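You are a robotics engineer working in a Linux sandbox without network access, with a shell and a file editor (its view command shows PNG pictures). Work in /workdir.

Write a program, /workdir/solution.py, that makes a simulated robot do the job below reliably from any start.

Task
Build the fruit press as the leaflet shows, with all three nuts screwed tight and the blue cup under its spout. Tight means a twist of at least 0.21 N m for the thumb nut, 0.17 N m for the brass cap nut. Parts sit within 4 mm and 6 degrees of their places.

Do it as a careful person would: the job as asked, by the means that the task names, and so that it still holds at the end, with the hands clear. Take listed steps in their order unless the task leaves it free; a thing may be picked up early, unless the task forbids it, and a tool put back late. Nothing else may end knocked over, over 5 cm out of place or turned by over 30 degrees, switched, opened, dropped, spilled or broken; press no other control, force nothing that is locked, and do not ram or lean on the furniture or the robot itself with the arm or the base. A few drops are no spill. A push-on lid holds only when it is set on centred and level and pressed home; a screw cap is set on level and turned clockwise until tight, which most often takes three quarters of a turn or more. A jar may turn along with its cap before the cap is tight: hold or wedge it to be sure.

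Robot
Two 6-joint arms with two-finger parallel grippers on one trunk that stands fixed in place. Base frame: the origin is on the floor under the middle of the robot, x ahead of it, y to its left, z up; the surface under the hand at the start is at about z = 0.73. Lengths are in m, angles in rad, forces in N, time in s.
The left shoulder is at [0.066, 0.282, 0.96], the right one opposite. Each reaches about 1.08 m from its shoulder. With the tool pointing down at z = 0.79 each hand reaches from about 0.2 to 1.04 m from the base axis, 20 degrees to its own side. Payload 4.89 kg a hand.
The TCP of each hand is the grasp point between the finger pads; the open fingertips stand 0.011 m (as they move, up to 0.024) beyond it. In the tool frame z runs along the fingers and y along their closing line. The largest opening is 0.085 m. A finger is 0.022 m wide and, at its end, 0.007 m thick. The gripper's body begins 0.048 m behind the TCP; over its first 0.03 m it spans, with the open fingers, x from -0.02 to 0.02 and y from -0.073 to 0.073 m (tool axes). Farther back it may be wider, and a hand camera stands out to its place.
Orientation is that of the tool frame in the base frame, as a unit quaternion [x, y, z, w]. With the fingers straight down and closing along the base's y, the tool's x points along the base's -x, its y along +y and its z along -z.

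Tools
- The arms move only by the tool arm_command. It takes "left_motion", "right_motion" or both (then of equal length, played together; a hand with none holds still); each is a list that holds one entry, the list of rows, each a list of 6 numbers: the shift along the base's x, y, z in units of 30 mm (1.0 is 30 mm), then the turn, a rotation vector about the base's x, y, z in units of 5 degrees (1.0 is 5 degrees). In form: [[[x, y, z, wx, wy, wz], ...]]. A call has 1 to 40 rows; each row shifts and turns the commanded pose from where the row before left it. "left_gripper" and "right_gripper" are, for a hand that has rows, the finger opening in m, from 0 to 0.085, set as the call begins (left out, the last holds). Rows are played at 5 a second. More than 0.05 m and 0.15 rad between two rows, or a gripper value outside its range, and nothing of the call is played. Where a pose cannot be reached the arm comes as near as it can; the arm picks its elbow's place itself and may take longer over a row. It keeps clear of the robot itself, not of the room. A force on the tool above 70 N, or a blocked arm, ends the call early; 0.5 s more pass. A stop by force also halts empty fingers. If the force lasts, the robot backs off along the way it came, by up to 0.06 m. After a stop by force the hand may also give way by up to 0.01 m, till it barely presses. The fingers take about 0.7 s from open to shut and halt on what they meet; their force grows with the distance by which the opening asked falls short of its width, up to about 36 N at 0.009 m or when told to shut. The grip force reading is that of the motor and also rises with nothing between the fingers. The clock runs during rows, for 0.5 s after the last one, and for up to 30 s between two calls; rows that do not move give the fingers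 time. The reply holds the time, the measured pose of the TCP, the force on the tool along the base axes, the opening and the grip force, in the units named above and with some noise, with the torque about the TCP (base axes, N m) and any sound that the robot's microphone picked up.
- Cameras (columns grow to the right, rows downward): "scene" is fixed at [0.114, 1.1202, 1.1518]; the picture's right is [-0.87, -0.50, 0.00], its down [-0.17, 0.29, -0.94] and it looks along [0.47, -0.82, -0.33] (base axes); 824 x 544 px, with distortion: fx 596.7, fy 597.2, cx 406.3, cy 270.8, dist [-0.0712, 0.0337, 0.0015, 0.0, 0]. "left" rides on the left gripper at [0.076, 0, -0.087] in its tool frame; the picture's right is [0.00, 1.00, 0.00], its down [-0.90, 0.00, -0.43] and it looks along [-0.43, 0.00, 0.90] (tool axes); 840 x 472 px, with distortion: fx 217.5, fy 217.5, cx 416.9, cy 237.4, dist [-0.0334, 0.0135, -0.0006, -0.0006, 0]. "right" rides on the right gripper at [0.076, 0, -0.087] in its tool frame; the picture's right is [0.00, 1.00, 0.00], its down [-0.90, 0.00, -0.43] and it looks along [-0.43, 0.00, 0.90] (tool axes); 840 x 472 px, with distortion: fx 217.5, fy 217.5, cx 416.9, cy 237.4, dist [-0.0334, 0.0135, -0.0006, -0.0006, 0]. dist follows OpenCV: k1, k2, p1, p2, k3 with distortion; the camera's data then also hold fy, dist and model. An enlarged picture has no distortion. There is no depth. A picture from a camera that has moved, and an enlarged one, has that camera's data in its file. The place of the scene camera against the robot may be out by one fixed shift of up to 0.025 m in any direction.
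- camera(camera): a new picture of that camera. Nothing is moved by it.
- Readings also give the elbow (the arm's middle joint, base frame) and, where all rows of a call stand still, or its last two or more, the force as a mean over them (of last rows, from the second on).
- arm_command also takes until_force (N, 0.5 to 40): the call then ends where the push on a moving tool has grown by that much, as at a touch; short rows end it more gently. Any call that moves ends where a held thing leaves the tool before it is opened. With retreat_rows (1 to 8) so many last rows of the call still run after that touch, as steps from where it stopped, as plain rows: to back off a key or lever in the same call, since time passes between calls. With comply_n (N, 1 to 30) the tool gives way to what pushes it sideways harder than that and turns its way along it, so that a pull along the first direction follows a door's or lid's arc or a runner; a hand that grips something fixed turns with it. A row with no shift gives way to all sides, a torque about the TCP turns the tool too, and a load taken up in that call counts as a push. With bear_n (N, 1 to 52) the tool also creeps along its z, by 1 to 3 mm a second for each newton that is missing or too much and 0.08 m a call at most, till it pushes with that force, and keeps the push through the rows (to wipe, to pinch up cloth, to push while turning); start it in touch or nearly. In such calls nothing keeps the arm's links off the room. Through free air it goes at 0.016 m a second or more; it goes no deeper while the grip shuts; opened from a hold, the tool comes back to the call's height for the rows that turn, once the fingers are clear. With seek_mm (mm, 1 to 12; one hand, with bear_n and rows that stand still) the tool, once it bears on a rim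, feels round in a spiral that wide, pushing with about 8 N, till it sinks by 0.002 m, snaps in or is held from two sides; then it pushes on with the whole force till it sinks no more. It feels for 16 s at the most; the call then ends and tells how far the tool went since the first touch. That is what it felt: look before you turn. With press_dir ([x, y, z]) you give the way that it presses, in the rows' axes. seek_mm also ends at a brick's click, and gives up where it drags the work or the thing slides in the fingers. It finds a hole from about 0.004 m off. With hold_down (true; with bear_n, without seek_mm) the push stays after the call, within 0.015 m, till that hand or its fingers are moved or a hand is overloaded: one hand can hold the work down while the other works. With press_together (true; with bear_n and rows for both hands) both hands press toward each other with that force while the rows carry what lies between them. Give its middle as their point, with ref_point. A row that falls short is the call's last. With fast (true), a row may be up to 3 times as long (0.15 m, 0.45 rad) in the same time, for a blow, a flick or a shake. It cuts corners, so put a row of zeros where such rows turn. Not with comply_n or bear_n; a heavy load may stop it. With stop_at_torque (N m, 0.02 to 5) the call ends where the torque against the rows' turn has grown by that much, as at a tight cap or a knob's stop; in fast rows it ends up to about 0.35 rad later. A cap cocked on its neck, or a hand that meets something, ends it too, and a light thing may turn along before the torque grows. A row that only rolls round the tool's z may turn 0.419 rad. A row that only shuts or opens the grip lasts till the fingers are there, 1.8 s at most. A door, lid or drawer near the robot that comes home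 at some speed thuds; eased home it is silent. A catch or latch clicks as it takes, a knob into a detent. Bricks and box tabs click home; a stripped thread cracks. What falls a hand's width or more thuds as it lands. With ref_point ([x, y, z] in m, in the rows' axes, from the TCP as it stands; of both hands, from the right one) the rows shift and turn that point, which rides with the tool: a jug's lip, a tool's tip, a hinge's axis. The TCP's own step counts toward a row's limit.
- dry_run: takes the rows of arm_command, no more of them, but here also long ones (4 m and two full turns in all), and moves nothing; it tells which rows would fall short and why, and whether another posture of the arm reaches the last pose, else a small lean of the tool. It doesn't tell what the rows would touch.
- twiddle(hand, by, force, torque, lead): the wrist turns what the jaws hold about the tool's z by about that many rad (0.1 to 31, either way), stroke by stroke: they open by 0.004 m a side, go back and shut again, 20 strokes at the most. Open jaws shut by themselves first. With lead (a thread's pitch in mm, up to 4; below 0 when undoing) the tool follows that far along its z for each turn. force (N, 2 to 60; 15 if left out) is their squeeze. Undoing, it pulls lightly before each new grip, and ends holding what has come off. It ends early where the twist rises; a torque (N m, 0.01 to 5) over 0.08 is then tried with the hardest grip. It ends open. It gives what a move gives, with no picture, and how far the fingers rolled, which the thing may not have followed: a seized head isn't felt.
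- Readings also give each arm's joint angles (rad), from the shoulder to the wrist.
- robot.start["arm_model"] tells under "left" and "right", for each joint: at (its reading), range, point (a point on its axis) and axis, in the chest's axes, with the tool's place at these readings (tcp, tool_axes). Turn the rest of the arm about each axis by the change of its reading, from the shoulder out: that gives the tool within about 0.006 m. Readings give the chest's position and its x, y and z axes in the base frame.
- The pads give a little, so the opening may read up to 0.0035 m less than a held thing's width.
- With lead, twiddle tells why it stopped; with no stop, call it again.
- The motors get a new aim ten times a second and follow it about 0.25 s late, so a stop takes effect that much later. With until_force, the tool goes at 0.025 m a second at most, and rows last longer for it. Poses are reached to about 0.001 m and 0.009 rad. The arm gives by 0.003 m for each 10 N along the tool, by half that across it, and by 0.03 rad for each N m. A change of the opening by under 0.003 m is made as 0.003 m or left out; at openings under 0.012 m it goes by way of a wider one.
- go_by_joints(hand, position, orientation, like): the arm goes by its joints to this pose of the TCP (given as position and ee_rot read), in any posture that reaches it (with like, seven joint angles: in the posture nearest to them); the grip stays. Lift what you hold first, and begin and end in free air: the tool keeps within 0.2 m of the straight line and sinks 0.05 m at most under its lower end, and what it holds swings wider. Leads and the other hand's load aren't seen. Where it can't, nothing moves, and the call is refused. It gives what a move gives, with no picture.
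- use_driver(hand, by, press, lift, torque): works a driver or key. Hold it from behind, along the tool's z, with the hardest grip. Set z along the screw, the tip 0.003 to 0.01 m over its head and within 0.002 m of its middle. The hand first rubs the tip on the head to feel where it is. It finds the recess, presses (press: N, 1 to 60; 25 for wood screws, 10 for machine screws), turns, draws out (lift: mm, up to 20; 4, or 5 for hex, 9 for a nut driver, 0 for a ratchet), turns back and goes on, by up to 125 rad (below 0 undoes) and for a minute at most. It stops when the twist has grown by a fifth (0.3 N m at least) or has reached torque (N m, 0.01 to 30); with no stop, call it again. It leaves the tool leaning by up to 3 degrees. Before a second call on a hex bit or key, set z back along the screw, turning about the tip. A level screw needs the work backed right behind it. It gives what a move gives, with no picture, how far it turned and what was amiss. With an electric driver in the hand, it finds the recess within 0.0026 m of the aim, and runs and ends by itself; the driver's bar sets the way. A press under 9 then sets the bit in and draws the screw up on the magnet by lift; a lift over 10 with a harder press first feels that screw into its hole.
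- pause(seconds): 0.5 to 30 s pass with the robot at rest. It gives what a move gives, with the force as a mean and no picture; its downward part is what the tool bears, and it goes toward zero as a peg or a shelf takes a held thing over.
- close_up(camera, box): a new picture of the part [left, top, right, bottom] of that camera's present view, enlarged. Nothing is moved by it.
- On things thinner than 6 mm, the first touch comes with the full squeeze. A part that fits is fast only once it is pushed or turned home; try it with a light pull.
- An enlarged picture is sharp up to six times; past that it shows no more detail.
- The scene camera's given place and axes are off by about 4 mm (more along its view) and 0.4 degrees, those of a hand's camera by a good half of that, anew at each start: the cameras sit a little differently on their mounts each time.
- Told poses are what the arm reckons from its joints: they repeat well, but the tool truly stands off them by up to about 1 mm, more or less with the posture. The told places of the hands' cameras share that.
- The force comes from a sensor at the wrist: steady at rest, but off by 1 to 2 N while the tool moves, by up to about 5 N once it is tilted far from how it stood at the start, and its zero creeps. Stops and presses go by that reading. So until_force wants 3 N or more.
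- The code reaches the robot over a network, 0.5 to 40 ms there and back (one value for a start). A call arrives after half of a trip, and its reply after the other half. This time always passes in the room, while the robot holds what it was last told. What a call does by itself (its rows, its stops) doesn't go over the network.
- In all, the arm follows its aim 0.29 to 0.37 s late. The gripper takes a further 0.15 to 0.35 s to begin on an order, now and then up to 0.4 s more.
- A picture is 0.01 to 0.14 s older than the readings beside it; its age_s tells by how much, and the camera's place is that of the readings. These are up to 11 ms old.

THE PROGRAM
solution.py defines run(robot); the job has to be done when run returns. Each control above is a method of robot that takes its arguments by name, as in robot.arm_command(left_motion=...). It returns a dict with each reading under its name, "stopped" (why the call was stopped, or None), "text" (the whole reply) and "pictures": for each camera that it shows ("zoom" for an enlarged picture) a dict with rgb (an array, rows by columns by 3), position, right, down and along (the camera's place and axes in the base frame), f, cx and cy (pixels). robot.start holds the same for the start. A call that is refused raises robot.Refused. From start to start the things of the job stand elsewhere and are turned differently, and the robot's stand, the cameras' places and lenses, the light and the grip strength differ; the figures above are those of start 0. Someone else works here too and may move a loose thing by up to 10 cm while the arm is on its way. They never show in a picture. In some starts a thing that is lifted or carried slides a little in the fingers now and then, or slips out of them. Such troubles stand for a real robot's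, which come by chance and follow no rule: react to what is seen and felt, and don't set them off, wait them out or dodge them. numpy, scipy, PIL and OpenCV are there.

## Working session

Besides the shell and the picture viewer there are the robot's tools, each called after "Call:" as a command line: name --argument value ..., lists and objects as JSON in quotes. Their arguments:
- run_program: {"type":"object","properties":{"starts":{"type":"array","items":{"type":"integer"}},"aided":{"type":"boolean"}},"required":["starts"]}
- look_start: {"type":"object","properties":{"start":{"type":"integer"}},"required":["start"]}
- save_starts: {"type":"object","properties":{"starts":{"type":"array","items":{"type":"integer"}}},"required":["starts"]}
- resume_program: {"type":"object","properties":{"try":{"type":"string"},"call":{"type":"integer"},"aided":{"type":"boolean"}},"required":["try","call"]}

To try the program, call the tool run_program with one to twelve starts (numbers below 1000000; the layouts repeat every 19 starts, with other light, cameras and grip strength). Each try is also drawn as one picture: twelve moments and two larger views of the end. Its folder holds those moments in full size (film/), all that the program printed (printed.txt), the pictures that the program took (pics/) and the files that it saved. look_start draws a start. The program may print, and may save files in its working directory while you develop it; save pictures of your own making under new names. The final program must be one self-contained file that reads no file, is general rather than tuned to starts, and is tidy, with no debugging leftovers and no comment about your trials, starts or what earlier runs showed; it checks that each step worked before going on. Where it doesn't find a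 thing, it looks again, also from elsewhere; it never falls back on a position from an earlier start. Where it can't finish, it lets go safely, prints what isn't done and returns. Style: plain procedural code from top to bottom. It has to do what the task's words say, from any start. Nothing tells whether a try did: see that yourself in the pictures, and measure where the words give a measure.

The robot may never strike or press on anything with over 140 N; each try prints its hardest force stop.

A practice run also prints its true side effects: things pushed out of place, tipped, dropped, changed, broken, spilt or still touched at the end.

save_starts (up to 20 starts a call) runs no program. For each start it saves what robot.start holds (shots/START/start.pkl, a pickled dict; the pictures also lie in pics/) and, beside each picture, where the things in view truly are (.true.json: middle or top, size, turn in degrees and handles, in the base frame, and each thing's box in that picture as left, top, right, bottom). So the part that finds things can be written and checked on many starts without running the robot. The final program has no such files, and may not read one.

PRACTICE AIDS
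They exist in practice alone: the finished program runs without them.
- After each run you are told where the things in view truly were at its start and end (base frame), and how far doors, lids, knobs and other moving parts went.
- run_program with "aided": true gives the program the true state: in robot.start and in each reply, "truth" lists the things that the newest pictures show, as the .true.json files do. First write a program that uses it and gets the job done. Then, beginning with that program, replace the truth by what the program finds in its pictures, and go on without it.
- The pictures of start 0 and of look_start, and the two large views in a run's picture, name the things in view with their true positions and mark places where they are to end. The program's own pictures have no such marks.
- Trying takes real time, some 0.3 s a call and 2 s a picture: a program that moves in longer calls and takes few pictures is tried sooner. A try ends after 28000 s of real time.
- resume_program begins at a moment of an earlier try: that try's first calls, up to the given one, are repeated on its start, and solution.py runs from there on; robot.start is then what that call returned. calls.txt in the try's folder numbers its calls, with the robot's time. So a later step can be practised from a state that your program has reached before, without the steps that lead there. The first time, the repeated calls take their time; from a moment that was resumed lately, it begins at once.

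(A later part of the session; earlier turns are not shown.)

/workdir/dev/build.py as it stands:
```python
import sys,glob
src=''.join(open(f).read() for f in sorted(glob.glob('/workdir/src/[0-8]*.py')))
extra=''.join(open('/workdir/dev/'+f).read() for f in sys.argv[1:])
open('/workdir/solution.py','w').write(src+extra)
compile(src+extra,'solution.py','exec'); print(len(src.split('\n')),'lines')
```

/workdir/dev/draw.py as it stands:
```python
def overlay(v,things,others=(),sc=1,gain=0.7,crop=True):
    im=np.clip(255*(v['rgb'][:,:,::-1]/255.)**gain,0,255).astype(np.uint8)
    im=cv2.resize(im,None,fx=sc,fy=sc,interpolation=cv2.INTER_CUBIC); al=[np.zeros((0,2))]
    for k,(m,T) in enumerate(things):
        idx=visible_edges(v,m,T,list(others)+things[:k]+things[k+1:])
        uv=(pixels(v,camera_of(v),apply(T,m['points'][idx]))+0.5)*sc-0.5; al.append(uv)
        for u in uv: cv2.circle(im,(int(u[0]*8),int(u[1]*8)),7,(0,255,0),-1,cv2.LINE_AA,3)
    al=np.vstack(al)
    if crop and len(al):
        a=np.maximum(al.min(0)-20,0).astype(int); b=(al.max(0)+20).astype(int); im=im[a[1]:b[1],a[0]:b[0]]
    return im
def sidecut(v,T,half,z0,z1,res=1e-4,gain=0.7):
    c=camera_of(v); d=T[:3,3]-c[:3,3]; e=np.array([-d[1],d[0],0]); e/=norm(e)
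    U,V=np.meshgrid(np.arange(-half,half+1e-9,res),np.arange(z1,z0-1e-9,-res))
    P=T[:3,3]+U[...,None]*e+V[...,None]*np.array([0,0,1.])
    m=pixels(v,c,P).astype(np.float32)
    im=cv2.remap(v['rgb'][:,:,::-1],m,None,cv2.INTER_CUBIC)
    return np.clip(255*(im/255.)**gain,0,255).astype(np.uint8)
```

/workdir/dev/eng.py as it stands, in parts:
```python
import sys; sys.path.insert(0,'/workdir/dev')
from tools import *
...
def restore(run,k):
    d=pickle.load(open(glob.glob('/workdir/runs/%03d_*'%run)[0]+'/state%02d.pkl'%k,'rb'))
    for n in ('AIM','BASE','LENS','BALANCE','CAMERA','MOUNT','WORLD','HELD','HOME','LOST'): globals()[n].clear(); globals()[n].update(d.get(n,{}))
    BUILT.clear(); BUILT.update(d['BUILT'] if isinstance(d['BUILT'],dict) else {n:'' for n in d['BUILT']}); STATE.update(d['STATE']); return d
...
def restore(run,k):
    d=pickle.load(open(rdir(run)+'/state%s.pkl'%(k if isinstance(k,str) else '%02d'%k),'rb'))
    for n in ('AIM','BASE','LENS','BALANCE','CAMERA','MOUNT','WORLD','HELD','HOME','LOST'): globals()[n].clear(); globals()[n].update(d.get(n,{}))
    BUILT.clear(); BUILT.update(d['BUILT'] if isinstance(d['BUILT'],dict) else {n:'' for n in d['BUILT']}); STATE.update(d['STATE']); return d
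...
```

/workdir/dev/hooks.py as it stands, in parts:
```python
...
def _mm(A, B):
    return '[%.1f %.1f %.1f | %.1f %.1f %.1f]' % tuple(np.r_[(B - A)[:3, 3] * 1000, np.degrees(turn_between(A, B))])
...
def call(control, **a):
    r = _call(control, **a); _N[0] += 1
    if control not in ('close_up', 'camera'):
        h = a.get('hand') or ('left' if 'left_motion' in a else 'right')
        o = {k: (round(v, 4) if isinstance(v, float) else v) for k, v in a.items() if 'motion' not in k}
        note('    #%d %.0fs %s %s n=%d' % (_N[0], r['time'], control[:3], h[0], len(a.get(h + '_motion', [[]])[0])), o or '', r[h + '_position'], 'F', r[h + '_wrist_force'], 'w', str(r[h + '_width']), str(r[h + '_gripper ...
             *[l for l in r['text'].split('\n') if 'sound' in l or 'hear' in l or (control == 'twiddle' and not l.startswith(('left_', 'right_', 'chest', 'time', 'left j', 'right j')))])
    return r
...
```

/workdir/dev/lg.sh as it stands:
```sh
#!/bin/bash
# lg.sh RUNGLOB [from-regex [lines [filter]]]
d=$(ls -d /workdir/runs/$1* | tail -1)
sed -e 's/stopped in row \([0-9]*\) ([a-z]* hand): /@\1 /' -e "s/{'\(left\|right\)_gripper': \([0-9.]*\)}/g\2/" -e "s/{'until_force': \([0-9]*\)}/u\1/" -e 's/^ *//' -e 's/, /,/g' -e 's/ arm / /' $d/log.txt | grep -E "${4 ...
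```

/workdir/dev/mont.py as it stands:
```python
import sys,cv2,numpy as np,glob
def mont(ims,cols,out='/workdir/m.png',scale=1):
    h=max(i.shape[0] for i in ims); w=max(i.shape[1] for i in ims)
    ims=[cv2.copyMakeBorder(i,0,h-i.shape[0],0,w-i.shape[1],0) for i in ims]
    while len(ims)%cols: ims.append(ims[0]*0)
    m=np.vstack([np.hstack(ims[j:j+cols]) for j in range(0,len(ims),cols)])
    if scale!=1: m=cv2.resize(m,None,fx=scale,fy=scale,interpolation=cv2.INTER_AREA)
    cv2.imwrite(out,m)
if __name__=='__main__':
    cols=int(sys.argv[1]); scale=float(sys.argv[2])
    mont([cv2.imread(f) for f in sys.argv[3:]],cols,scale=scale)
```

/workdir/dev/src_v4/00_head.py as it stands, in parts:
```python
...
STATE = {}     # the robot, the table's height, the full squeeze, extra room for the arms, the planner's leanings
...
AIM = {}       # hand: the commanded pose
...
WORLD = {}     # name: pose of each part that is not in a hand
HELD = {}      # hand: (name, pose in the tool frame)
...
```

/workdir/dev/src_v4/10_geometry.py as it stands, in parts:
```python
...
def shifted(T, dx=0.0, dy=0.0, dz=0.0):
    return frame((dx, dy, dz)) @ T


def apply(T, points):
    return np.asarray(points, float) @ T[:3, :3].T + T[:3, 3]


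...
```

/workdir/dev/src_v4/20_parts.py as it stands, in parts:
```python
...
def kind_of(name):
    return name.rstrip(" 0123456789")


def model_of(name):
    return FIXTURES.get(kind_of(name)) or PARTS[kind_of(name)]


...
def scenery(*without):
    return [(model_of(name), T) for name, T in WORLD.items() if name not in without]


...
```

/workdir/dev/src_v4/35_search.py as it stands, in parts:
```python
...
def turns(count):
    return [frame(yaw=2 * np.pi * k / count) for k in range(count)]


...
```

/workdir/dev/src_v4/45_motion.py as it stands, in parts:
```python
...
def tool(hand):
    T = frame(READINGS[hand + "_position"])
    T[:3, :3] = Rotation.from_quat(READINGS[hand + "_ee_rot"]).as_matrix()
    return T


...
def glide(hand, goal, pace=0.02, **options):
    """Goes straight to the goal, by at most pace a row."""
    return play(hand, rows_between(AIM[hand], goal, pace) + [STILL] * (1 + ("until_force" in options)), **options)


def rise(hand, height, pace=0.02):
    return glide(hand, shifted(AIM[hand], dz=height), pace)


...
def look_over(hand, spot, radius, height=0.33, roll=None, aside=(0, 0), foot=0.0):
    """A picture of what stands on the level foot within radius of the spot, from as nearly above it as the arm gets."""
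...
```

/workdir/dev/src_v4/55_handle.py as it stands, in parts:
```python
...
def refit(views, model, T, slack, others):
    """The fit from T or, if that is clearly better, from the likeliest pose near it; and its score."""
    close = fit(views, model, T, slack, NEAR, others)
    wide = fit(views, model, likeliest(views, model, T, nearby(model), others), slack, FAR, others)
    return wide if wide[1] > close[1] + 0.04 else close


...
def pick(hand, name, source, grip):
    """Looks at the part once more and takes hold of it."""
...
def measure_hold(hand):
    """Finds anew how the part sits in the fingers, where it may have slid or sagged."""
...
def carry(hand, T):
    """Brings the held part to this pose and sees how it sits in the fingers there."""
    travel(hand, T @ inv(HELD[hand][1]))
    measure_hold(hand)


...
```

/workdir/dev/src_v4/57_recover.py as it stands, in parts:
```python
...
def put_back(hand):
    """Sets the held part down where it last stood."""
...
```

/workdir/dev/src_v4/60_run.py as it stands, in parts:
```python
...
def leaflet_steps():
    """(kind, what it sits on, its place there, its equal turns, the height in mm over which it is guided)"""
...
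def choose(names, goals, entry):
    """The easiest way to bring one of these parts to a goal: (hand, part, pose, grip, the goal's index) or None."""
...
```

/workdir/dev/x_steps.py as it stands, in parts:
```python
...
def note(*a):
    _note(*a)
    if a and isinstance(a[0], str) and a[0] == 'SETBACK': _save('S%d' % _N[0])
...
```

View /workdir/m.png

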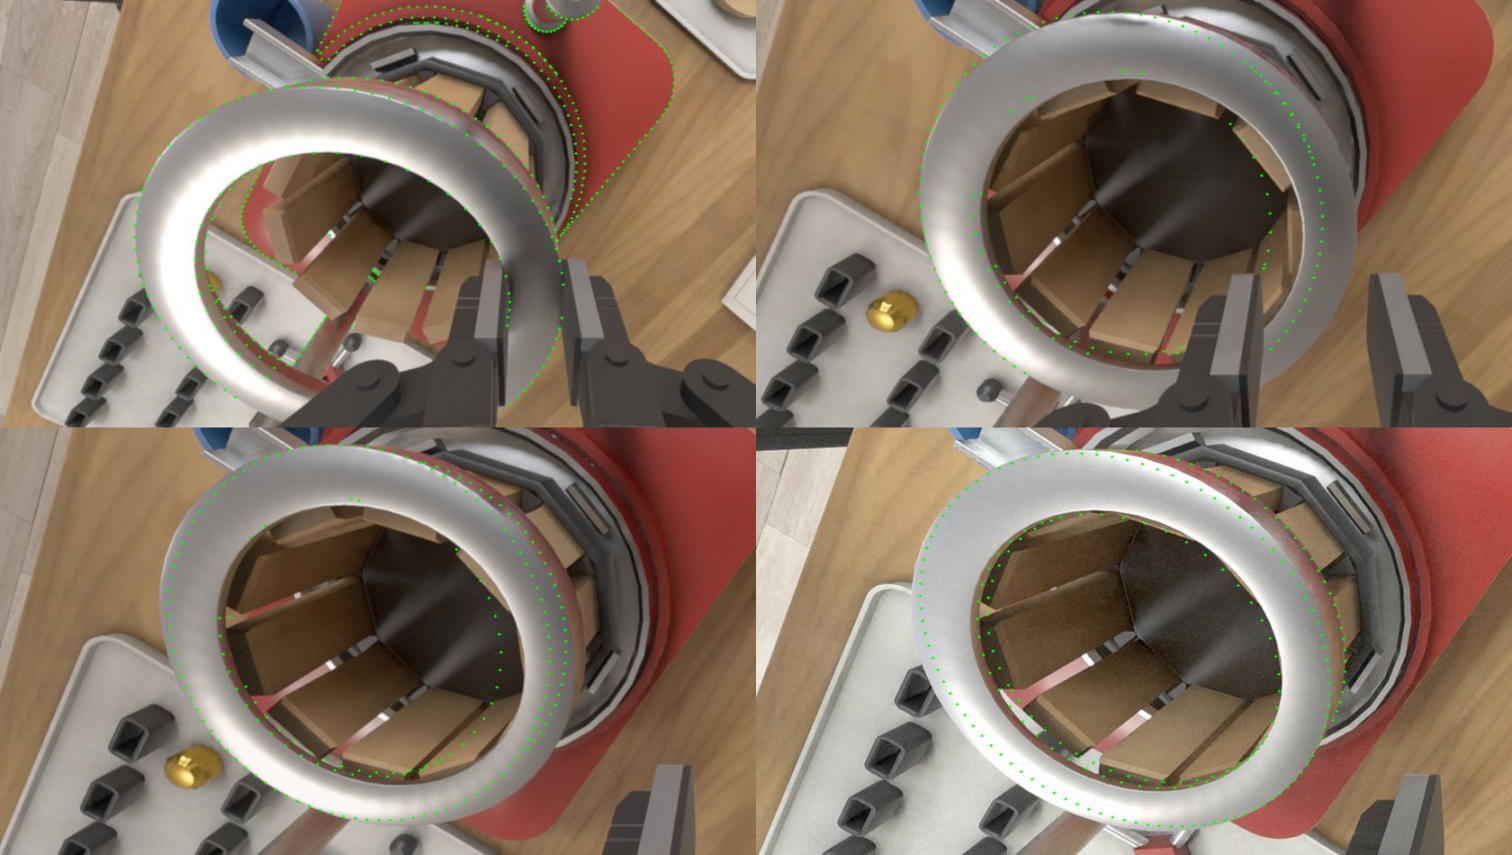

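```bash
cd /workdir; grep -l "probe" runs/*/log.txt; grep -l "sweep" runs/*/log.txt; for f in $(grep -l "probe" runs/*/log.txt); do echo $f; grep -h "probe" $f | cut -c1-90 | head -32; done; for f in $(grep -l "sweep" runs/*/log.txt); do echo $f; grep -h "sweep" $f | cut -c1-100| head -12; done; tail -c 500 dev/p_hoop3.py; echo; cat dev/p_hoop2.py | head -30
```

```text
runs/016_start17/log.txt
runs/031_start20/log.txt
runs/032_start20/log.txt
runs/030_start20/log.txt
runs/016_start17/log.txt
== probe 0
runs/031_start20/log.txt
probe 48.5 stud in hoop [ 0.37 48.72 16.22] True [0.5, 0.6, -0.1]
probe 50 stud in hoop [ 0.69 50.08 16.02] True [0.2, 0.8, -0.1]
probe 51 stud in hoop [-0.17 51.14 16.21] True [0.7, 1.0, -0.2]
probe 52 stud in hoop [-0.16 51.86 16.01] True [0.3, 0.6, -0.4]
probe 53 stud in hoop [ 0.09 53.14 16.01] True [0.9, 1.0, -0.4]
probe 54 stud in hoop [-0.26 53.5  15.91] True [0.2, 0.3, 0.1]
probe 55 stud in hoop [-2.00e-02  5.46e+01  3.80e+00] True [2.6, 1.1, -0.3]
probe 56 stud in hoop [-0.09 56.09  2.39] True [1.8, 2.1, -0.2]
probe 57 stud in hoop [ 0.1  56.84  1.5 ] True [0.6, 0.6, -1.1]
probe 58 stud in hoop [ 0.14 57.78  0.6 ] True [1.0, 1.5, 0.0]
probe 59 stud in hoop [ 4.000e-02  5.906e+01 -1.000e-02] True [0.4, 0.8, -0.5]
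probe 60 stud in hoop [-0.12 59.89 -0.11] True [0.2, 1.2, -0.3]
probe 62 stud in hoop [ 0.14 62.61  0.19] True [0.9, 1.3, -0.3]
runs/032_start20/log.txt
probe -48 r 54.45 bearing -48.19 True [0.1, 0.9, -1.9]
probe -44 r 54.26 bearing -44.35 True [1.3, 0.8, -1.8]
probe -40 r 54.24 bearing -40.72 True [0.7, 0.5, -1.8]
probe -36 r 54.52 bearing -36.31 True [1.5, 1.0, -2.0]
probe -32 r 54.46 bearing -32.26 True [1.4, 0.9, -1.8]
probe -28 r 54.02 bearing -27.99 True [1.1, 0.9, -2.3]
probe -24 r 53.94 bearing -23.91 True [1.1, 1.1, -1.9]
probe -20 r 54.1 bearing -20.48 True [1.7, 0.9, -1.9]
probe -16 r 54.54 bearing -15.68 True [0.8, 1.2, -1.4]
probe -12 r 54.02 bearing -11.66 True [1.6, 0.9, -1.7]
probe -8 r 53.64 bearing -7.62 True [1.3, 0.9, -1.6]
probe -4 r 53.7 bearing -3.66 True [0.6, 1.4, -1.9]
probe 0 r 54.32 bearing 0.19 True [1.2, 1.2, -1.8]
probe 4 r 54.02 bearing 4.07 True [1.1, 0.9, -1.7]
probe 8 r 53.54 bearing 7.96 True [0.6, 1.2, -1.5]
probe 12 r 53.46 bearing 11.9 True [0.6, 1.0, -1.5]
probe 16 r 53.61 bearing 17.2 True [0.9, 1.4, -1.1]
probe 20 r 54.28 bearing 20.29 True [0.8, 2.1, -1.6]
probe 24 r 53.76 bearing 24.68 True [0.6, 1.8, -1.2]
probe 28 r 53.25 bearing 28.92 True [0.6, 1.4, -1.6]
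probe 32 r 53.63 bearing 32.8 True [1.0, 1.8, -2.1]
probe 36 r 53.61 bearing 36.01 True [0.9, 2.0, -1.5]
probe 40 r 53.95 bearing 40.39 True [0.3, 1.5, -1.2]
probe 44 r 53.48 bearing 44.12 True [0.5, 2.1, -1.5]
probe 48 r 53.2 bearing 47.56 True [0.5, 2.3, -1.7]
probe 180 r 53.97 bearing 179.22 True [-0.6, 0.7, -2.1]
probe 90 r 53.88 bearing 90.67 True [0.0, 1.6, -1.8]
probe -90 r 54.15 bearing -90.35 True [0.7, 0.8, -1.8]
runs/030_start20/log.txt
sweep 0 0 0 h 11.89 True [0.7, 1.0, -0.3]
sweep 24 0 0 h 10.79 True [0.8, 1.1, -0.8]
sweep 0 0 0 h 11.26 True [0.4, 1.0, -0.1]
sweep -24 0 0 h 8.13 False [1.0, 0.9, 2.6]
sweep 24 1 0 h 10.84 True [0.3, 0.1, -1.0]
sweep -24 -1 0 h 7.19 False [1.0, 1.2, 2.7]
sweep 12 0 1 h 17.11 True [-0.5, -0.2, 2.9]
sweep -12 0 -1 h 7.52 False [0.1, 0.1, 3.6]
sweep 0 0 0 h 14.76 True [0.2, -0.5, 1.5]
, b, 0.01) for a, b in zip(poses, poses[1:])), [])
        s = play(hand, rows + [STILL] * 2, until_force=5)
        note('sweep', sweep, dx, dy, 'h', (tool(hand) @ hold - T)[2, 3] * 1000, bool(s), READINGS['left_wrist_force'])
        if not s:
            glide(hand, shifted(AIM[hand], dz=-0.012), 0.002, until_force=5)
            note('   then h', (tool(hand) @ hold - T)[2, 3] * 1000)
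        rise(hand, 0.022, 0.004)
        todo.pop(0)
    break
  except Setback as e:
    note('SETBACK', e)

def scene_zoom(tag, P, half):
    pic = STATE.setdefault('scene', None) or call('camera', camera='scene')['pictures']['scene']; STATE['scene'] = pic
    c = frame(pic['position']); c[:3, :3] = np.c_[pic['right'], pic['down'], pic['along']]
    u, v = pixels(pic, c, np.array(P)); box = [int(u - half * 1.5), int(v - half), int(u + half * 1.5), int(v + half)]
    z = call('close_up', camera='scene', box=box)['pictures']['zoom']
    cv2.imwrite(tag + '.png', z['rgb'][:, :, ::-1]); _pk.dump((z, tool('left'), dict(HELD)), open(tag + '.pkl', 'wb'))
st = leaflet_steps()[13]
places = [st[2] @ t for t in turns(10)]; goals = [WORLD['floor'] @ p for p in places]
hand, name, source, grip, k = choose(['hoop'], goals, 0.017)
r = robot_dry = STATE['robot'].dry_run(left_motion=[[[0, 0, 3, 0, 0, 0], [30, 0, 0, 0, 0, 0]]]); note({a: b for a, b in r.items() if a != 'pictures' and not a.startswith(('left_', 'right_'))})
r = STATE['robot'].dry_run(left_motion=[[[0, 0, 3, 0, 0, 0], [3, 0, 0, 0, 0, 0]]]); note(r['text'][:600])
pick(hand, name, source, grip); rise(hand, 0.03, 0.008)
up = frame((0.45, 0.66, 0.98), yaw_of(AIM[hand] @ DOWN)) @ DOWN
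travel(hand, up)
glide(hand, frame(up[:3, 3]) @ twist((1.1, 0.35, 0, 0, 0, 0)[3:] + (1.1, 0.35, 0)) @ frame(-up[:3, 3]) @ up)
scene_zoom('under', (tool(hand) @ HELD[hand][1])[:3, 3], 85)
glide(hand, up)
carry(hand, shifted(goals[k], dz=0.042)); sight_support(hand, 'floor', places[k])
goal = WORLD['floor'] @ places[k] @ inv(HELD[hand][1])
glide(hand, shifted(goal, dz=0.03)); glide(hand, shifted(goal, dz=0.02))
r0 = call('pause', seconds=0.6); F0 = np.array(r0['left_wrist_force']); T0 = np.array(r0['left_wrist_torque'])
note('centre from tcp', ((tool(hand) @ HELD[hand][1]) - tool(hand))[:3, 3] * 1000)
for h in np.arange(17, -2.1, -1.0):
    STATE['robot'].arm_command(left_motion=[[[0, 0, -(3 if h == 17 else 1) / 30, 0, 0, 0], STILL, STILL]])
    r = STATE['robot'].pause(seconds=0.6); READINGS.update(r)
    F = np.array(r['left_wrist_force']) - F0
    note('h', h, _mm(goal, tool(hand)), 'F', F, 'T', (np.array(r['left_wrist_torque']) - T0))
    if F[2] > 15: break
AIM[hand] = tool(hand)
scene_zoom('stuck', (WORLD['floor'] @ at(z=70))[:3, 3], 46)
```

```bash
cd /workdir; for s in 71; do W=120 dev/lg.sh 044_start$s "STEP 13" 60 "STEP|==|measured|misfit|down|SETBACK|hold|ident"; done; for s in 57 59 60 62 65 66 77; do echo == $s; awk '/STEP 13/{f=1} /STEP 14/{f=0} f' runs/044_start$s/log.txt | grep -E "^ *(down|misfit|measured hoop)" | sed -n '3,30p' | sed -e 's/^ *//' -e 's/measured hoop/m/' -e 's/misfit hoop/mis/' | tr '\n' ';' | cut -c1-600; echo; done
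```

```text
STEP 13 after call 307 real 593
== hoop left call 307 rolls 0.13 0.06
measured hoop [-0.1 -0.4 0.2 | 0.2 0.4 0.0] 0.56 z 5.16
hold [-1.2 -0.8 0.2 | -0.1 0.0 0.0] 0.72 0.72 0.72
down [0.2 0.2 10.5 | 0.1 0.2 0.5]
measured hoop [-5.5 3.4 4.0 | -1.9 -4.4 0.0] 0.71 z 155.01
misfit hoop 2.08
down [-2.9 1.3 8.6 | -1.4 -3.2 0.2]
down [1.7 0.2 3.6 | 0.5 0.5 0.2]
measured hoop [0.9 5.0 2.9 | -2.0 2.3 0.0] 0.78 z 153.92
misfit hoop 1.56
down [2.3 1.1 5.3 | -1.0 1.5 0.2]
down [0.4 -0.0 1.7 | 0.3 -0.7 0.2]
measured hoop [0.3 4.8 1.0 | -1.3 -0.5 0.0] 0.78 z 152.01
misfit hoop 1.27
down [-0.3 0.9 2.1 | -0.2 -1.0 0.2]
down [0.4 -0.9 2.0 | -0.2 0.0 -0.3]
measured hoop [0.2 4.4 0.8 | -1.1 -0.9 -0.0] 0.74 z 151.82
misfit hoop 1.16
down [-0.1 1.1 2.3 | -0.9 -0.4 -0.3]
down [0.1 -0.7 2.5 | 0.1 0.2 -0.3]
measured hoop [1.1 4.3 1.2 | -1.5 -0.4 -0.0] 0.71 z 152.2
misfit hoop 1.21
SETBACK the hoop has not come to rest in its place call 384
== hoop left call 384 rolls 0.03 0.06
measured hoop [0.1 -0.1 -0.1 | 0.3 0.4 -0.0] 0.74 z 152.07
hold [0.0 -0.2 0.2 | 0.0 -1.3 0.0] 0.72 0.74 0.74
down [-0.4 0.1 16.8 | 0.2 0.7 -0.5]
hold [-0.0 -0.4 0.5 | -0.4 -0.1 0.0] 0.74 0.74 0.74
down [-0.0 0.7 14.9 | -0.4 0.7 -0.5]
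hold [0.1 -0.5 1.4 | -1.2 0.0 0.0] 0.52 0.73 0.73
down [0.1 0.7 16.5 | 0.2 0.5 -0.4]
hold [-0.4 -0.3 0.2 | -0.4 0.0 0.0] 0.74 0.74 0.74
down [-0.1 0.1 17.3 | -0.2 0.5 -0.3]
hold [-0.1 -0.0 -0.0 | -0.0 -0.0 0.0] 0.74 0.74 0.74
down [0.1 -0.3 16.9 | -0.1 0.7 -0.3]
hold [0.5 0.2 0.6 | -0.2 0.1 0.0] 0.74 0.74 0.74
down [0.5 -0.3 5.7 | -0.4 0.7 -0.3]
measured hoop [-0.2 0.1 -0.0 | 1.5 -0.5 -0.0] 0.28 z 151.0
SETBACK the hoop is not where it should be call 439
identified hoop 0.70 t9 0.35 t171 0.21 t10
== hoop left call 452 rolls 1.25 0.9
measured hoop [-0.1 -0.0 -0.0 | 0.2 0.3 -0.0] 0.73 z 159.79
hold [-0.7 -1.4 -0.2 | 0.0 -0.6 0.0] 0.74 0.75 0.75
down [-0.2 0.2 15.6 | -0.5 0.7 -0.3]
hold [0.6 0.2 0.3 | 0.3 -0.3 -0.0] 0.74 0.74 0.74
down [0.1 -0.4 16.1 | -0.2 0.4 -0.3]
hold [-0.5 -0.3 -0.1 | -0.0 -0.1 0.0] 0.73 0.73 0.73
down [0.4 0.0 16.1 | -0.2 0.2 -0.2]
hold [0.1 0.2 -0.2 | -0.0 0.0 0.0] 0.74 0.74 0.74
down [0.4 -0.1 15.9 | -0.4 0.6 -0.3]
hold [0.1 0.1 0.2 | -0.1 0.1 0.0] 0.75 0.75 0.75
down [0.5 0.1 15.8 | -0.4 0.7 -0.3]
hold [-0.1 0.1 -0.1 | 0.1 0.0 -0.0] 0.74 0.74 0.74
down [0.1 0.0 15.8 | -0.3 0.7 -0.3]
SETBACK the hoop does not go down to its place call 503
hold [0.2 -0.1 0.1 | 0.0 0.0 -0.0] 0.69 0.69 0.69
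down [0.1 0.0 0.2 | -0.2 0.5 -0.5]
== hoop right call 510 rolls 0.28 -0.35
measured hoop [0.8 -0.4 -0.6 | 0.3 -0.2 -0.0] 0.62 z 4.47
hold [0.2 -1.5 -1.4 | -0.5 -0.1 -0.0] 0.71 0.72 0.72
== 57
m [-3.7 -4.7 7.3 | 4.1 -2.1 0.0] 0.71 z 158.33;mis 2.49;down [-1.3 -3.4 11.2 | 3.3 -1.7 0.0];down [0.5 0.3 2.3 | -0.4 0.2 -0.1];m [-3.6 -1.2 3.8 | -1.8 -4.2 -0.0] 0.74 z 154.82;mis 1.73;down [-2.9 1.3 8.2 | -2.1 -3.7 0.1];down [1.0 0.6 2.7 | -0.1 0.1 0.0];m [-1.8 -0.7 1.5 | -0.2 -1.9 0.0] 0.77 z 152.55;mis 0.72;down [-0.8 0.1 3.3 | -0.0 -0.9 0.4];down [0.6 0.3 2.3 | -0.1 -0.6 -0.3];m [0.8 1.9 1.3 | -1.3 -0.0 -0.0] 0.79 z 152.32;mis 0.66;

== 59
m [-5.1 2.4 6.4 | -1.7 -4.8 0.0] 0.76 z 157.38;mis 2.36;down [-3.1 -0.2 10.9 | -0.8 -3.6 -0.5];down [0.4 0.4 3.8 | 0.1 0.8 0.2];m [-3.9 3.5 2.7 | -2.4 0.5 0.0] 0.75 z 153.66;mis 1.51;down [0.4 1.4 4.9 | -1.1 0.7 0.4];down [0.7 -0.5 2.7 | -0.2 -0.3 -0.4];m [1.1 2.8 1.5 | -1.7 0.4 0.0] 0.75 z 152.54;mis 0.91;down [1.1 2.2 2.7 | -0.6 0.1 0.3];down [0.9 -0.7 2.5 | -0.3 0.4 -0.3];m [-0.2 2.4 1.8 | -1.6 0.7 0.0] 0.8 z 152.84;mis 0.8;down [0.7 1.4 2.8 | -0.9 0.8 -0.3];down [0.1 -0.5 2.5 | 0.2 0.4 -0.3];m [1.0 1.8 1.5 | -1.6 0.5 0.0] 0.77 z 152.48;mis 0.7;

== 60
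m [-5.5 0.1 4.7 | -1.7 -5.7 -0.0] 0.72 z 155.71;mis 2.21;down [-3.5 0.7 10.1 | -1.4 -4.8 -0.1];down [0.8 0.3 2.9 | 0.7 0.8 -0.2];m [-4.2 -0.4 1.7 | -1.3 -1.5 -0.0] 0.78 z 152.71;mis 1.2;down [-1.3 0.5 4.0 | -1.2 -1.3 0.3];down [-0.3 -0.3 2.4 | 0.2 -0.1 -0.4];m [-0.3 1.7 1.2 | -1.4 0.2 -0.0] 0.75 z 152.18;mis 0.58;

== 62
m [4.8 3.4 7.9 | -2.5 4.2 0.0] 0.75 z 158.86;mis 2.61;down [-0.5 -0.2 10.0 | -0.1 0.4 -0.4];down [0.5 0.8 1.8 | 0.1 0.1 -0.3];m [3.0 3.9 1.8 | -1.7 -1.1 0.0] 0.79 z 152.77;mis 1.32;down [-0.4 0.9 3.2 | -1.1 -0.8 -0.4];down [-0.5 -1.2 1.6 | 0.6 0.4 -0.4];m [-1.3 1.7 1.3 | -0.6 -1.3 -0.0] 0.77 z 152.28;mis 0.67;

== 65
m [-1.3 -4.5 7.6 | 4.3 -2.0 0.0] 0.68 z 158.58;mis 2.54;down [-1.8 -2.8 11.7 | 3.5 -1.7 -0.3];down [0.4 -0.3 4.1 | -1.0 0.0 0.1];m [-1.1 0.5 3.4 | -2.4 -2.1 -0.0] 0.64 z 154.37;mis 1.35;down [0.3 1.1 0.6 | -1.6 -0.7 -0.1];down [1.0 -0.3 0.1 | -0.8 -0.1 -0.2];m [1.4 -0.5 0.5 | -0.1 -0.3 -0.0] 0.71 z 151.48;mis 0.39;

== 66
m [-4.6 -2.2 6.9 | 1.4 -4.1 0.0] 0.73 z 157.93;mis 2.32;down [-2.2 -0.6 10.8 | 1.3 -3.3 -0.1];down [0.2 -0.0 1.3 | -0.2 0.5 -0.0];m [-1.7 0.4 2.2 | -1.8 -1.6 0.0] 0.76 z 153.21;mis 0.95;down [0.2 -0.3 0.2 | -0.1 -0.7 -0.2];down [0.9 -1.1 0.0 | 0.6 -0.0 -0.2];m [1.4 0.1 0.5 | -0.4 -0.3 -0.0] 0.77 z 151.48;mis 0.37;

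== 77
m [4.3 4.1 3.1 | -1.9 2.4 0.0] 0.75 z 154.11;mis 1.8;down [1.5 1.3 4.4 | -1.1 1.8 0.3];down [0.4 0.5 0.4 | 0.3 -0.7 0.3];m [0.1 0.5 0.6 | -0.3 -0.2 -0.0] 0.8 z 151.58;mis 0.2;
```

```bash
cd /workdir; grep -l "centre from tcp" runs/*/log.txt; for f in $(grep -l "centre from tcp" runs/*/log.txt); do grep -E "^h |centre from" $f | cut -c1-110; done; ls runs/02[89]*/*.png; cat > /tmp/st.py <<'EOF'
import sys; sys.path.insert(0,'/workdir/dev')
from eng import *
import re
for run in sorted(glob.glob('/workdir/runs/044_*'))[:6]:
    txt=open(run+'/log.txt').read()
    if not os.path.exists(run+'/state13.pkl'): continue
    restore(run.split('/')[-1],13); out=[]
    for k,st in enumerate(leaflet_steps()):
        if st[0]!='stave': continue
        seg=txt[txt.index('STEP %d '%k):txt.index('STEP %d '%(k+1))]
        m=[l for l in seg.split('\n') if 'measured stave' in l][-1]
        v=np.array(re.findall(r'-?\d+\.\d+',m[m.index('['):m.index(']')]),float)
        G=WORLD['floor']@st[2]; rad=G[:3,1]; tan=G[:3,0]
        out.append('%.1f/%.1f'%(v[:3]@rad, -v[3:]@tan))
    print(run[-2:],' '.join(out))
EOF
python /tmp/st.py
```

```text
runs/028_start20/log.txt
centre from tcp [-44.27 -28.7  -34.26]
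h 17.0 [-0.1 -0.0 16.6 | 0.2 0.1 0.2] F [ 0.1 -0.3  0. ] T [ 0.03  0.02 -0.01]
h 16.0 [0.0 0.1 15.9 | 0.2 0.1 0.2] F [ 0.1 -0.2 -0.1] T [ 0.02  0.   -0.01]
h 15.0 [0.3 0.2 14.6 | 0.2 0.1 0.2] F [ 0.1 -0.5  0.2] T [ 0.06  0.02 -0.01]
h 14.0 [0.3 0.2 14.2 | 0.2 0.1 0.2] F [-0.1 -0.5  0. ] T [ 0.05 -0.02 -0.01]
h 13.0 [0.3 -0.0 12.7 | 0.2 0.1 0.2] F [ 0.  -0.5 -0.1] T [ 0.05  0.   -0.01]
h 12.0 [0.3 0.1 12.1 | 0.2 0.1 0.2] F [ 0.3 -0.5 -0.1] T [0.05 0.03 0.  ]
h 11.0 [0.3 0.2 11.2 | -0.0 0.2 0.2] F [0.4 0.  1.1] T [-0.06  0.04  0.  ]
h 10.0 [0.6 0.3 10.5 | 0.1 0.2 0.2] F [0.7 0.8 2.5] T [-0.01  0.02 -0.04]
h 9.0 [0.8 0.2 10.0 | 0.1 0.2 0.1] F [1.3 2.1 3.9] T [-0.01  0.07 -0.05]
h 8.0 [1.0 1.0 9.1 | 0.1 0.3 0.2] F [1.4 2.  4. ] T [ 0.02  0.11 -0.04]
h 7.0 [0.9 0.7 9.0 | 0.2 0.1 0.2] F [-0.1  2.1  5.8] T [ 0.05  0.05 -0.02]
h 6.0 [0.7 0.5 8.8 | 0.1 0.2 0.2] F [-0.4  2.9  7.4] T [ 0.01  0.1  -0.04]
h 5.0 [0.8 0.4 8.7 | 0.2 0.1 0.2] F [-0.1  2.8  7.5] T [-0.01  0.11 -0.03]
h 4.0 [0.8 0.4 8.6 | 0.2 0.1 0.2] F [-0.4  3.3  9.5] T [ 0.02  0.1  -0.02]
h 3.0 [0.5 -0.0 7.3 | 0.1 0.2 0.1] F [-1.2  0.7  9.8] T [ 0.01  0.04 -0.05]
h 2.0 [0.8 -0.0 6.4 | 0.1 0.2 0.2] F [-1.1  1.4 10.7] T [-0.02  0.02 -0.04]
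h 1.0 [0.3 0.3 5.4 | -0.0 0.2 0.1] F [-1.4  1.1 10.4] T [-0.02  0.16 -0.07]
h 0.0 [0.7 0.4 4.6 | 0.1 0.0 0.1] F [-0.4  1.4 10.5] T [ 0.    0.11 -0.05]
h -1.0 [0.5 -0.1 3.8 | 0.1 0.2 0.1] F [-1.4  2.3 11.8] T [ 0.04  0.2  -0.07]
h -2.0 [0.6 -0.0 3.7 | 0.0 0.3 0.1] F [-1.4  2.  12.7] T [-0.04  0.23 -0.07]
runs/028_start20/film.png
runs/028_start20/stuck.png
runs/028_start20/under.png
runs/029_start20/film.pngTraceback (most recent call last):
  File "/tmp/st.py", line 6, in <module>
    if not os.path.exists(run+'/state13.pkl'): continue
           ^^
NameError: name 'os' is not defined. Did you forget to import 'os'?
```

```bash
cd /workdir; sed -i 's/^import re/import re,os/' /tmp/st.py; python /tmp/st.py; python dev/mont.py 2 0.9 runs/028_start20/stuck.png runs/028_start20/under.png; grep -n -i "hoop" runs/029_start20/log.txt | head -20 | cut -c1-150
```

```text
57 -0.0/0.1 1.0/0.4 0.9/-0.1 0.6/0.6 1.1/-0.1 -0.2/-0.3 0.5/-0.2 0.9/0.0 1.6/-0.1 1.1/-0.1
59 0.1/-0.1 0.4/-0.2 1.0/0.0 0.5/-0.6 0.6/0.1 0.9/0.1 -0.5/0.1 0.8/-0.3 0.6/0.1 1.1/-0.1
60 0.3/0.1 0.2/0.1 0.7/-0.1 0.5/0.6 0.6/-0.1 0.4/-0.1 1.4/-0.8 0.5/-0.4 1.5/-0.6 1.1/-0.2
62 0.1/-0.1 0.4/0.2 0.8/-0.6 -0.0/0.1 0.7/-0.1 0.2/-0.4 -0.2/0.2 0.7/-0.1 1.2/0.1 1.2/-0.2
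63 0.8/-0.2 0.3/-0.4 0.3/-0.2 0.8/0.0 0.6/-0.2 0.3/-0.3 -0.3/0.5 0.3/-0.1 -0.0/0.1 1.0/-0.3
65 1.1/-0.2 0.2/-0.0 1.3/-0.1 0.7/-0.0 0.8/-0.1 -0.3/-0.2 0.5/-0.7 -0.2/-0.1 1.9/-0.7 1.8/-0.3
6:  measured hoop [-0.6 -0.0 0.4 | 0.1 -0.0 0.0] 0.64 z 5.36
24:<run_path>.Setback: the hoop is not in the fingers any more
```

View /workdir/m.png

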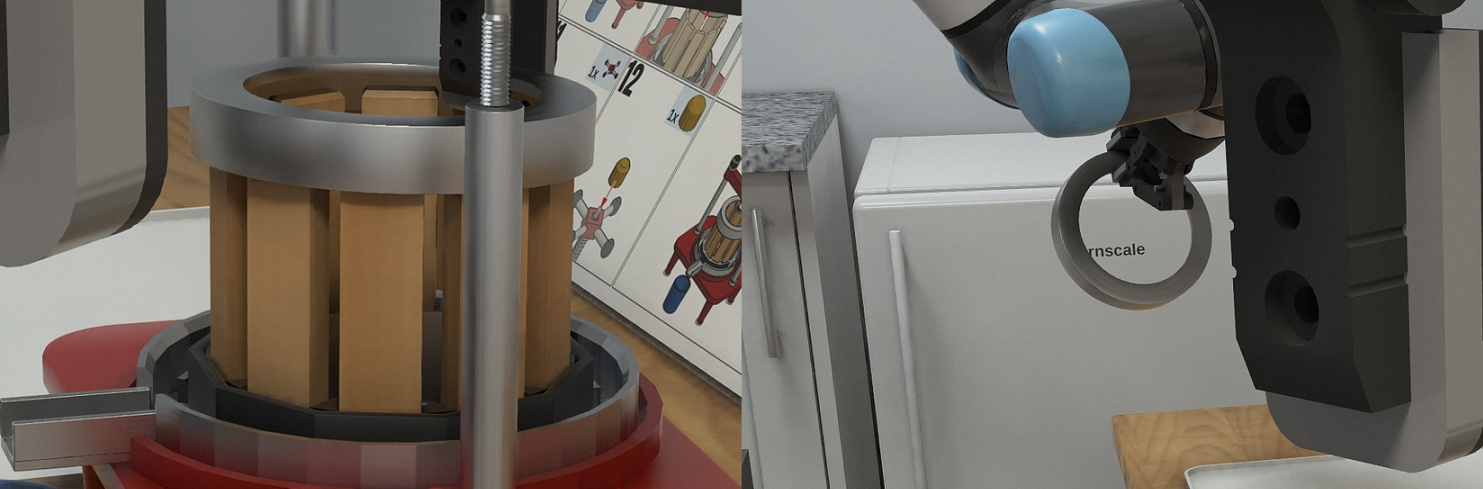

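```bash
cd /workdir; ls runs/044_start71/ov | sed -n '/^03[2-8]/p' | tr '\n' ' '; python dev/mont.py 2 0.9 runs/044_start71/ov/0327_mhoop_0.jpg runs/044_start71/ov/0328_mhoop_0.jpg runs/044_start71/ov/0356_mhoop_[01].jpg runs/044_start71/ov/0384_mhoop_1.jpg 2>&1 | tail -1; python dev/mont.py 2 0.9 runs/044_start71/ov/0328_mhoop_0.jpg runs/044_start71/ov/0356_mhoop_[01].jpg runs/044_start71/ov/0384_mhoop_1.jpg; grep -A1 "sweep" runs/030_start20/log.txt | grep "then h"; grep "support floor" runs/044_start71/log.txt | tail -3
```

```text
0320_sethoop_0.jpg 0320_sethoop_1.jpg 0328_mhoop_0.jpg 0328_mhoop_1.jpg 0342_mhoop_0.jpg 0342_mhoop_1.jpg 0356_mhoop_0.jpg 0356_mhoop_1.jpg 0370_mhoop_0.jpg 0370_mhoop_1.jpg 0384_mhoop_0.jpg 0384_mhoop_1.jpg 0388_mhoop_0.jpg 0388_mhoop_1.jpg AttributeError: 'NoneType' object has no attribute 'shape'
  support floor [-1.5 1.1 0.0 | 0.0 0.0 -0.1] 0.57
  support floor [0.8 0.1 0.0 | 0.0 0.0 0.4] 0.56
  support floor [0.1 0.8 0.0 | 0.0 0.0 0.3] 0.62
```

View /workdir/m.png

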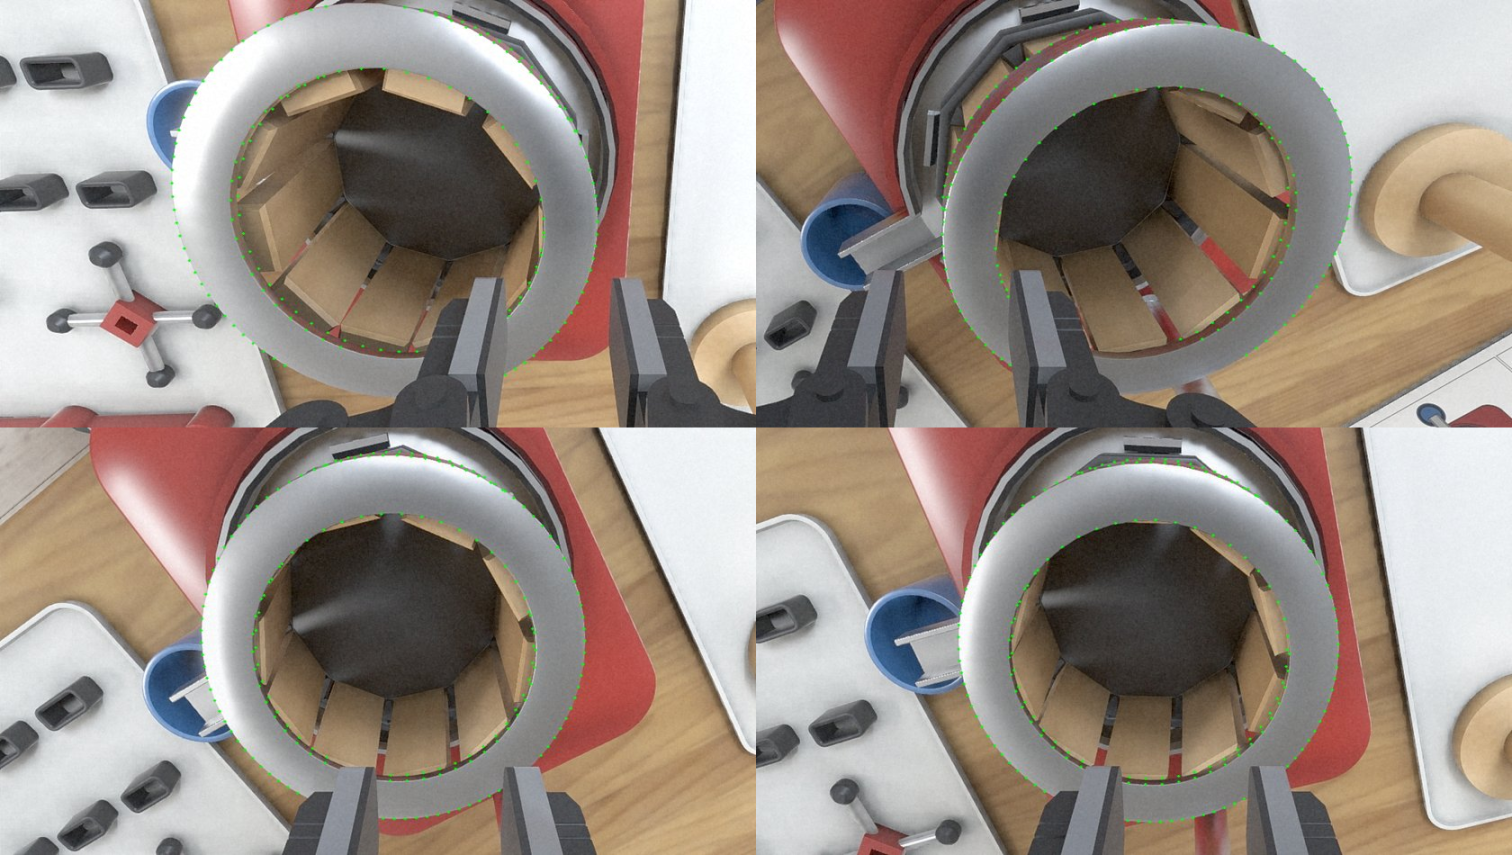

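```bash
cd /workdir; cat > dev/p_h0.py <<'EOF'
def ring(hand, tag):
    """fit every stave; report radial, tangential offsets of its top against the floor's frame"""
    c = WORLD['floor'][:2, 3]
    views = [look_over(hand, c, 0.06, 0.11, aside=a, foot=0.11) for a in ((0, 0), (-0.03, 0.06), (-0.03, -0.06))]
    names = [n for n in WORLD if kind_of(n) == 'stave']; out = []; tops = []
    for n in sorted(names, key=lambda n: np.arctan2(*(WORLD[n][:2, 3] - c)[::-1])):
        T, q = refit(views, model_of(n), WORLD[n], (0.001, 0.001, 0.001, 0.05, 0.05, 0.03), scenery(n))
        top = apply(T, (0, 0, 0.088)); r = top[:2] - c; tops.append(r)
        out.append('%.0f:%.1f,%.1f(%.1f)' % (np.degrees(np.arctan2(r[1], r[0])), norm(r) * 1000, (top[2] - STATE['table']) * 1000 - 167, q))
    note('ring', tag, ' '.join(out), 'centre', np.mean(tops, 0) * 1000, 'floor-stand', (c - WORLD['stand'][:2, 3]) * 1000)
    return c + np.mean(tops, 0)
def wrench(hand):
    r = call('pause', seconds=0.6); return np.r_[r[hand + '_wrist_force'], r[hand + '_wrist_torque']]
def take_hoop():
    st = leaflet_steps()[13]; places = [st[2] @ t for t in turns(10)]; goals = [WORLD['stand'] @ p for p in places]
    STATE.update(roll=0, leftward=2)
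    hand, name, source, grip, k = choose(['hoop'], goals, 0.017)
    pick(hand, name, source, grip); rise(hand, 0.03, 0.008)
    return hand, goals[k]
EOF
cat > dev/p_h1.py <<'EOF'
exec(open('/workdir/dev/p_h0.py').read())
c = ring('left', 'before')
hand, G = take_hoop(); G[:2, 3] = c
carry(hand, shifted(G, dz=0.042)); hold = HELD[hand][1]
glide(hand, shifted(G @ inv(hold), dz=0.025)); glide(hand, shifted(G @ inv(hold), dz=0.018), 0.003)
note('grip side', (AIM[hand] - G)[:2, 3] * 1000)
for x, y in [(0, 0), (0.8, 0), (-0.8, 0), (0, 0.8), (0, -0.8), (1.6, 0), (-1.6, 0), (0, 1.6), (0, -1.6), (0, 0)]:
    g = shifted(G @ inv(hold), x / 1000, y / 1000)
    glide(hand, shifted(g, dz=0.014), 0.002); W0 = wrench(hand)
    s = glide(hand, shifted(g, dz=0.006), 0.0006, until_force=3)
    W = wrench(hand) - W0
    p = np.array([-W[4], W[3]]) / max(W[2], 0.5) + (tool(hand) - G)[:2, 3] - 0.028 * W[:2] / max(W[2], 0.5)
    note('probe', x, y, _mm(G, tool(hand) @ hold), bool(s), W, 'at', np.round(p * 1000))
    glide(hand, shifted(g, dz=0.014), 0.002)
rise(hand, 0.03); measure_hold(hand)
put_back(hand); ring('left', 'after')
EOF
echo '{"first":13,"last":12,"from":"044_start63","post":"p_h1.py"}' > dev/cfg.json; python dev/build.py hooks.py x_steps.py; sed -n '306,309p' runs/044_start63/calls.txt | cut -c1-100
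```

```text
1815 lines
306 515.7 s arm_command
307 515.7 s close_up
308 521.1 s arm_command
309 522.3 s arm_command
```

Call:
resume_program --try "044_start63" --call 307

```text
start 63: the program ran to its end; ended at 648 s after 86 calls; force stops 0; side effects: none; picture: runs/045_start63/film.png
truly, at the start (base frame, m): fruit press stand middle [0.615, 0.201, 0.846], turned -90.0 degrees; tasting cup middle [0.447, 0.489, 0.762], turned 84.0 degrees; juice pan middle [0.662, 0.583, 0.746], turned -90.0 degrees; basket floor middle [0.492, 0.603, 0.745], turned -90.0 degrees; wooden stave middle [0.471, -0.031, 0.779], turned -93.0 degrees; wooden stave middle [0.468, -0.087, 0.779], turned -93.0 degrees; wooden stave middle [0.465, -0.143, 0.779], turned -93.0 degrees; wooden stave middle [0.462, -0.199, 0.779], turned -93.0 degrees; wooden stave middle [0.459, -0.255, 0.779], turned -93.0 degrees; wooden stave middle [0.541, -0.035, 0.779], turned -93.0 degrees; wooden stave middle [0.538, -0.091, 0.779], turned -93.0 degrees; wooden stave middle [0.535, -0.147, 0.779], turned -93.0 degrees; wooden stave middle [0.532, -0.203, 0.779], turned -93.0 degrees; wooden stave middle [0.529, -0.259, 0.779], turned -93.0 degrees; basket hoop middle [0.565, 0.427, 0.745], turned -90.0 degrees; press plunger middle [0.707, 0.42, 0.78], turned -90.0 degrees
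truly, at the end (base frame, m): fruit press stand middle [0.615, 0.201, 0.846], turned -90.0 degrees; tasting cup middle [0.49, 0.201, 0.757], turned 54.0 degrees; juice pan middle [0.595, 0.201, 0.811], turned -90.0 degrees; basket floor middle [0.615, 0.2, 0.814], turned 161.0 degrees; wooden stave middle [0.666, 0.2, 0.853], turned -90.0 degrees; wooden stave middle [0.608, 0.45, 0.779], turned 118.0 degrees; wooden stave middle [0.63, 0.153, 0.853], turned 18.0 degrees; wooden stave middle [0.601, 0.247, 0.853], turned 17.0 degrees; wooden stave middle [0.575, 0.171, 0.853], turned -55.0 degrees; wooden stave middle [0.656, 0.229, 0.853], turned -54.0 degrees; wooden stave middle [0.631, 0.247, 0.853], turned -18.0 degrees; wooden stave middle [0.599, 0.152, 0.853], turned -18.0 degrees; wooden stave middle [0.575, 0.229, 0.853], turned 53.0 degrees; wooden stave middle [0.565, 0.2, 0.853], turned -91.0 degrees; basket hoop middle [0.575, 0.433, 0.784], turned -77.0 degrees; press plunger middle [0.707, 0.42, 0.78], turned -90.0 degrees
```

```bash
cd /workdir; W=330 dev/lg.sh 045_ . 60 "ring|probe|hold|grip side|FAIL|Error|line"
```

```text
ring before -178:49.4,0.8(0.6) -143:49.5,1.4(0.6) -107:50.1,0.8(0.6) -72:50.7,0.4(0.7) -36:50.6,0.4(0.7) -1:50.0,0.5(0.6) 35:49.4,0.3(0.7) 71:49.0,0.5(0.6) 108:48.6,1.0(0.7) 145:48.7,1.1(0.5) centre [ 0.44 -0.96] floor-stand [0.58 0.3 ]
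hold [-0.6 0.1 -0.0 | -0.6 -0.7 -0.0] 0.73 0.74 0.74
grip side [43.9  30.39]
probe 0 0 [-0.6 0.3 10.5 | 0.4 0.9 -0.2] True [ 0.2   0.2   0.7  -0.06  0.04  0.01] at [-21. -63.]
probe 0.8 0 [-0.5 0.4 10.3 | 0.4 0.9 -0.2] True [ 0.4   0.1   2.   -0.06  0.06 -0.02] at [ 8. -1.]
probe -0.8 0 [-1.1 0.4 10.3 | 0.4 0.9 -0.2] True [-0.7   0.1   1.7  -0.15 -0.01  0.02] at [ 61. -59.]
probe 0 0.8 [-0.6 1.2 10.2 | 0.4 0.9 -0.2] True [-0.7   0.    1.7  -0.04 -0.11  0.  ] at [120.   8.]
probe 0 -0.8 [-0.7 -0.0 10.2 | 0.4 0.9 -0.2] True [-0.2  -0.2   1.7   0.03  0.01 -0.02] at [41. 51.]
probe 1.6 0 [0.5 0.8 9.9 | 0.4 0.7 -0.3] True [ 1.3   0.5   2.1  -0.13 -0.01  0.06] at [ 32. -38.]
probe -1.6 0 [-1.8 0.3 11.6 | 0.3 0.4 -0.3] True [-0.4  -0.1   1.7   0.01 -0.04  0.01] at [72. 38.]
probe 0 1.6 [-0.1 1.8 11.4 | 0.3 0.6 -0.3] True [ 0.4   0.    1.6  -0.02  0.07  0.  ] at [-7. 19.]
probe 0 -1.6 [-0.6 -1.0 8.3 | 0.5 0.7 -0.3] True [-0.1   0.7   1.8   0.   -0.03  0.03] at [62. 18.]
probe 0 0 [-0.3 0.1 8.4 | 0.5 0.7 -0.3] True [ 0.1   0.6   1.6  -0.08 -0.03  0.02] at [ 61. -30.]
hold [0.0 -0.1 0.7 | -0.8 0.2 0.0] 0.71 0.71 0.71
hold [3.9 -0.7 5.4 | -4.5 -14.5 0.7] 0.15 0.24 0.36
ring after -179:50.4,1.4(0.6) -144:50.4,1.7(0.6) -109:51.3,1.6(0.6) -74:50.5,0.7(0.6) -45:47.4,-2.2(0.2) -2:49.6,1.1(0.6) 35:48.3,0.8(0.6) 71:48.2,1.1(0.6) 109:48.4,1.4(0.6) 145:49.3,2.2(0.5) centre [-1.18 -1.52] floor-stand [0.58 0.3 ]
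```

```bash
cd /workdir; ls runs/045_start63/ov runs/045_start63/pics | grep -v json | tr '\n' ' '; ls runs/045_start63/film | tr '\n' ' '; F=$(ls runs/045_start63/pics/*zoom.png | tail -6 | head -3); python dev/mont.py 2 0.9 $F runs/045_start63/film/$(ls runs/045_start63/film | sed -n 11p)
```

```text
runs/045_start63/ov: 0319_mhoop_0.jpg 0319_mhoop_1.jpg 0325_holdhoop_0.jpg 0379_holdhoop_0.jpg 0381_holdhoop_0.jpg  runs/045_start63/pics: 347_zoom.png 350_zoom.png 353_zoom.png 355_zoom.png 358_zoom.png 360_zoom.png 366_zoom.png 423_zoom.png 425_zoom.png 433_zoom.png 436_zoom.png 438_zoom.png 00_0s.png 01_30s.png 02_59s.png 03_105s.png 04_135s.png 05_172s.png 06_229s.png 07_288s.png 08_360s.png 09_445s.png 10_552s.png 11_648s.png 
```

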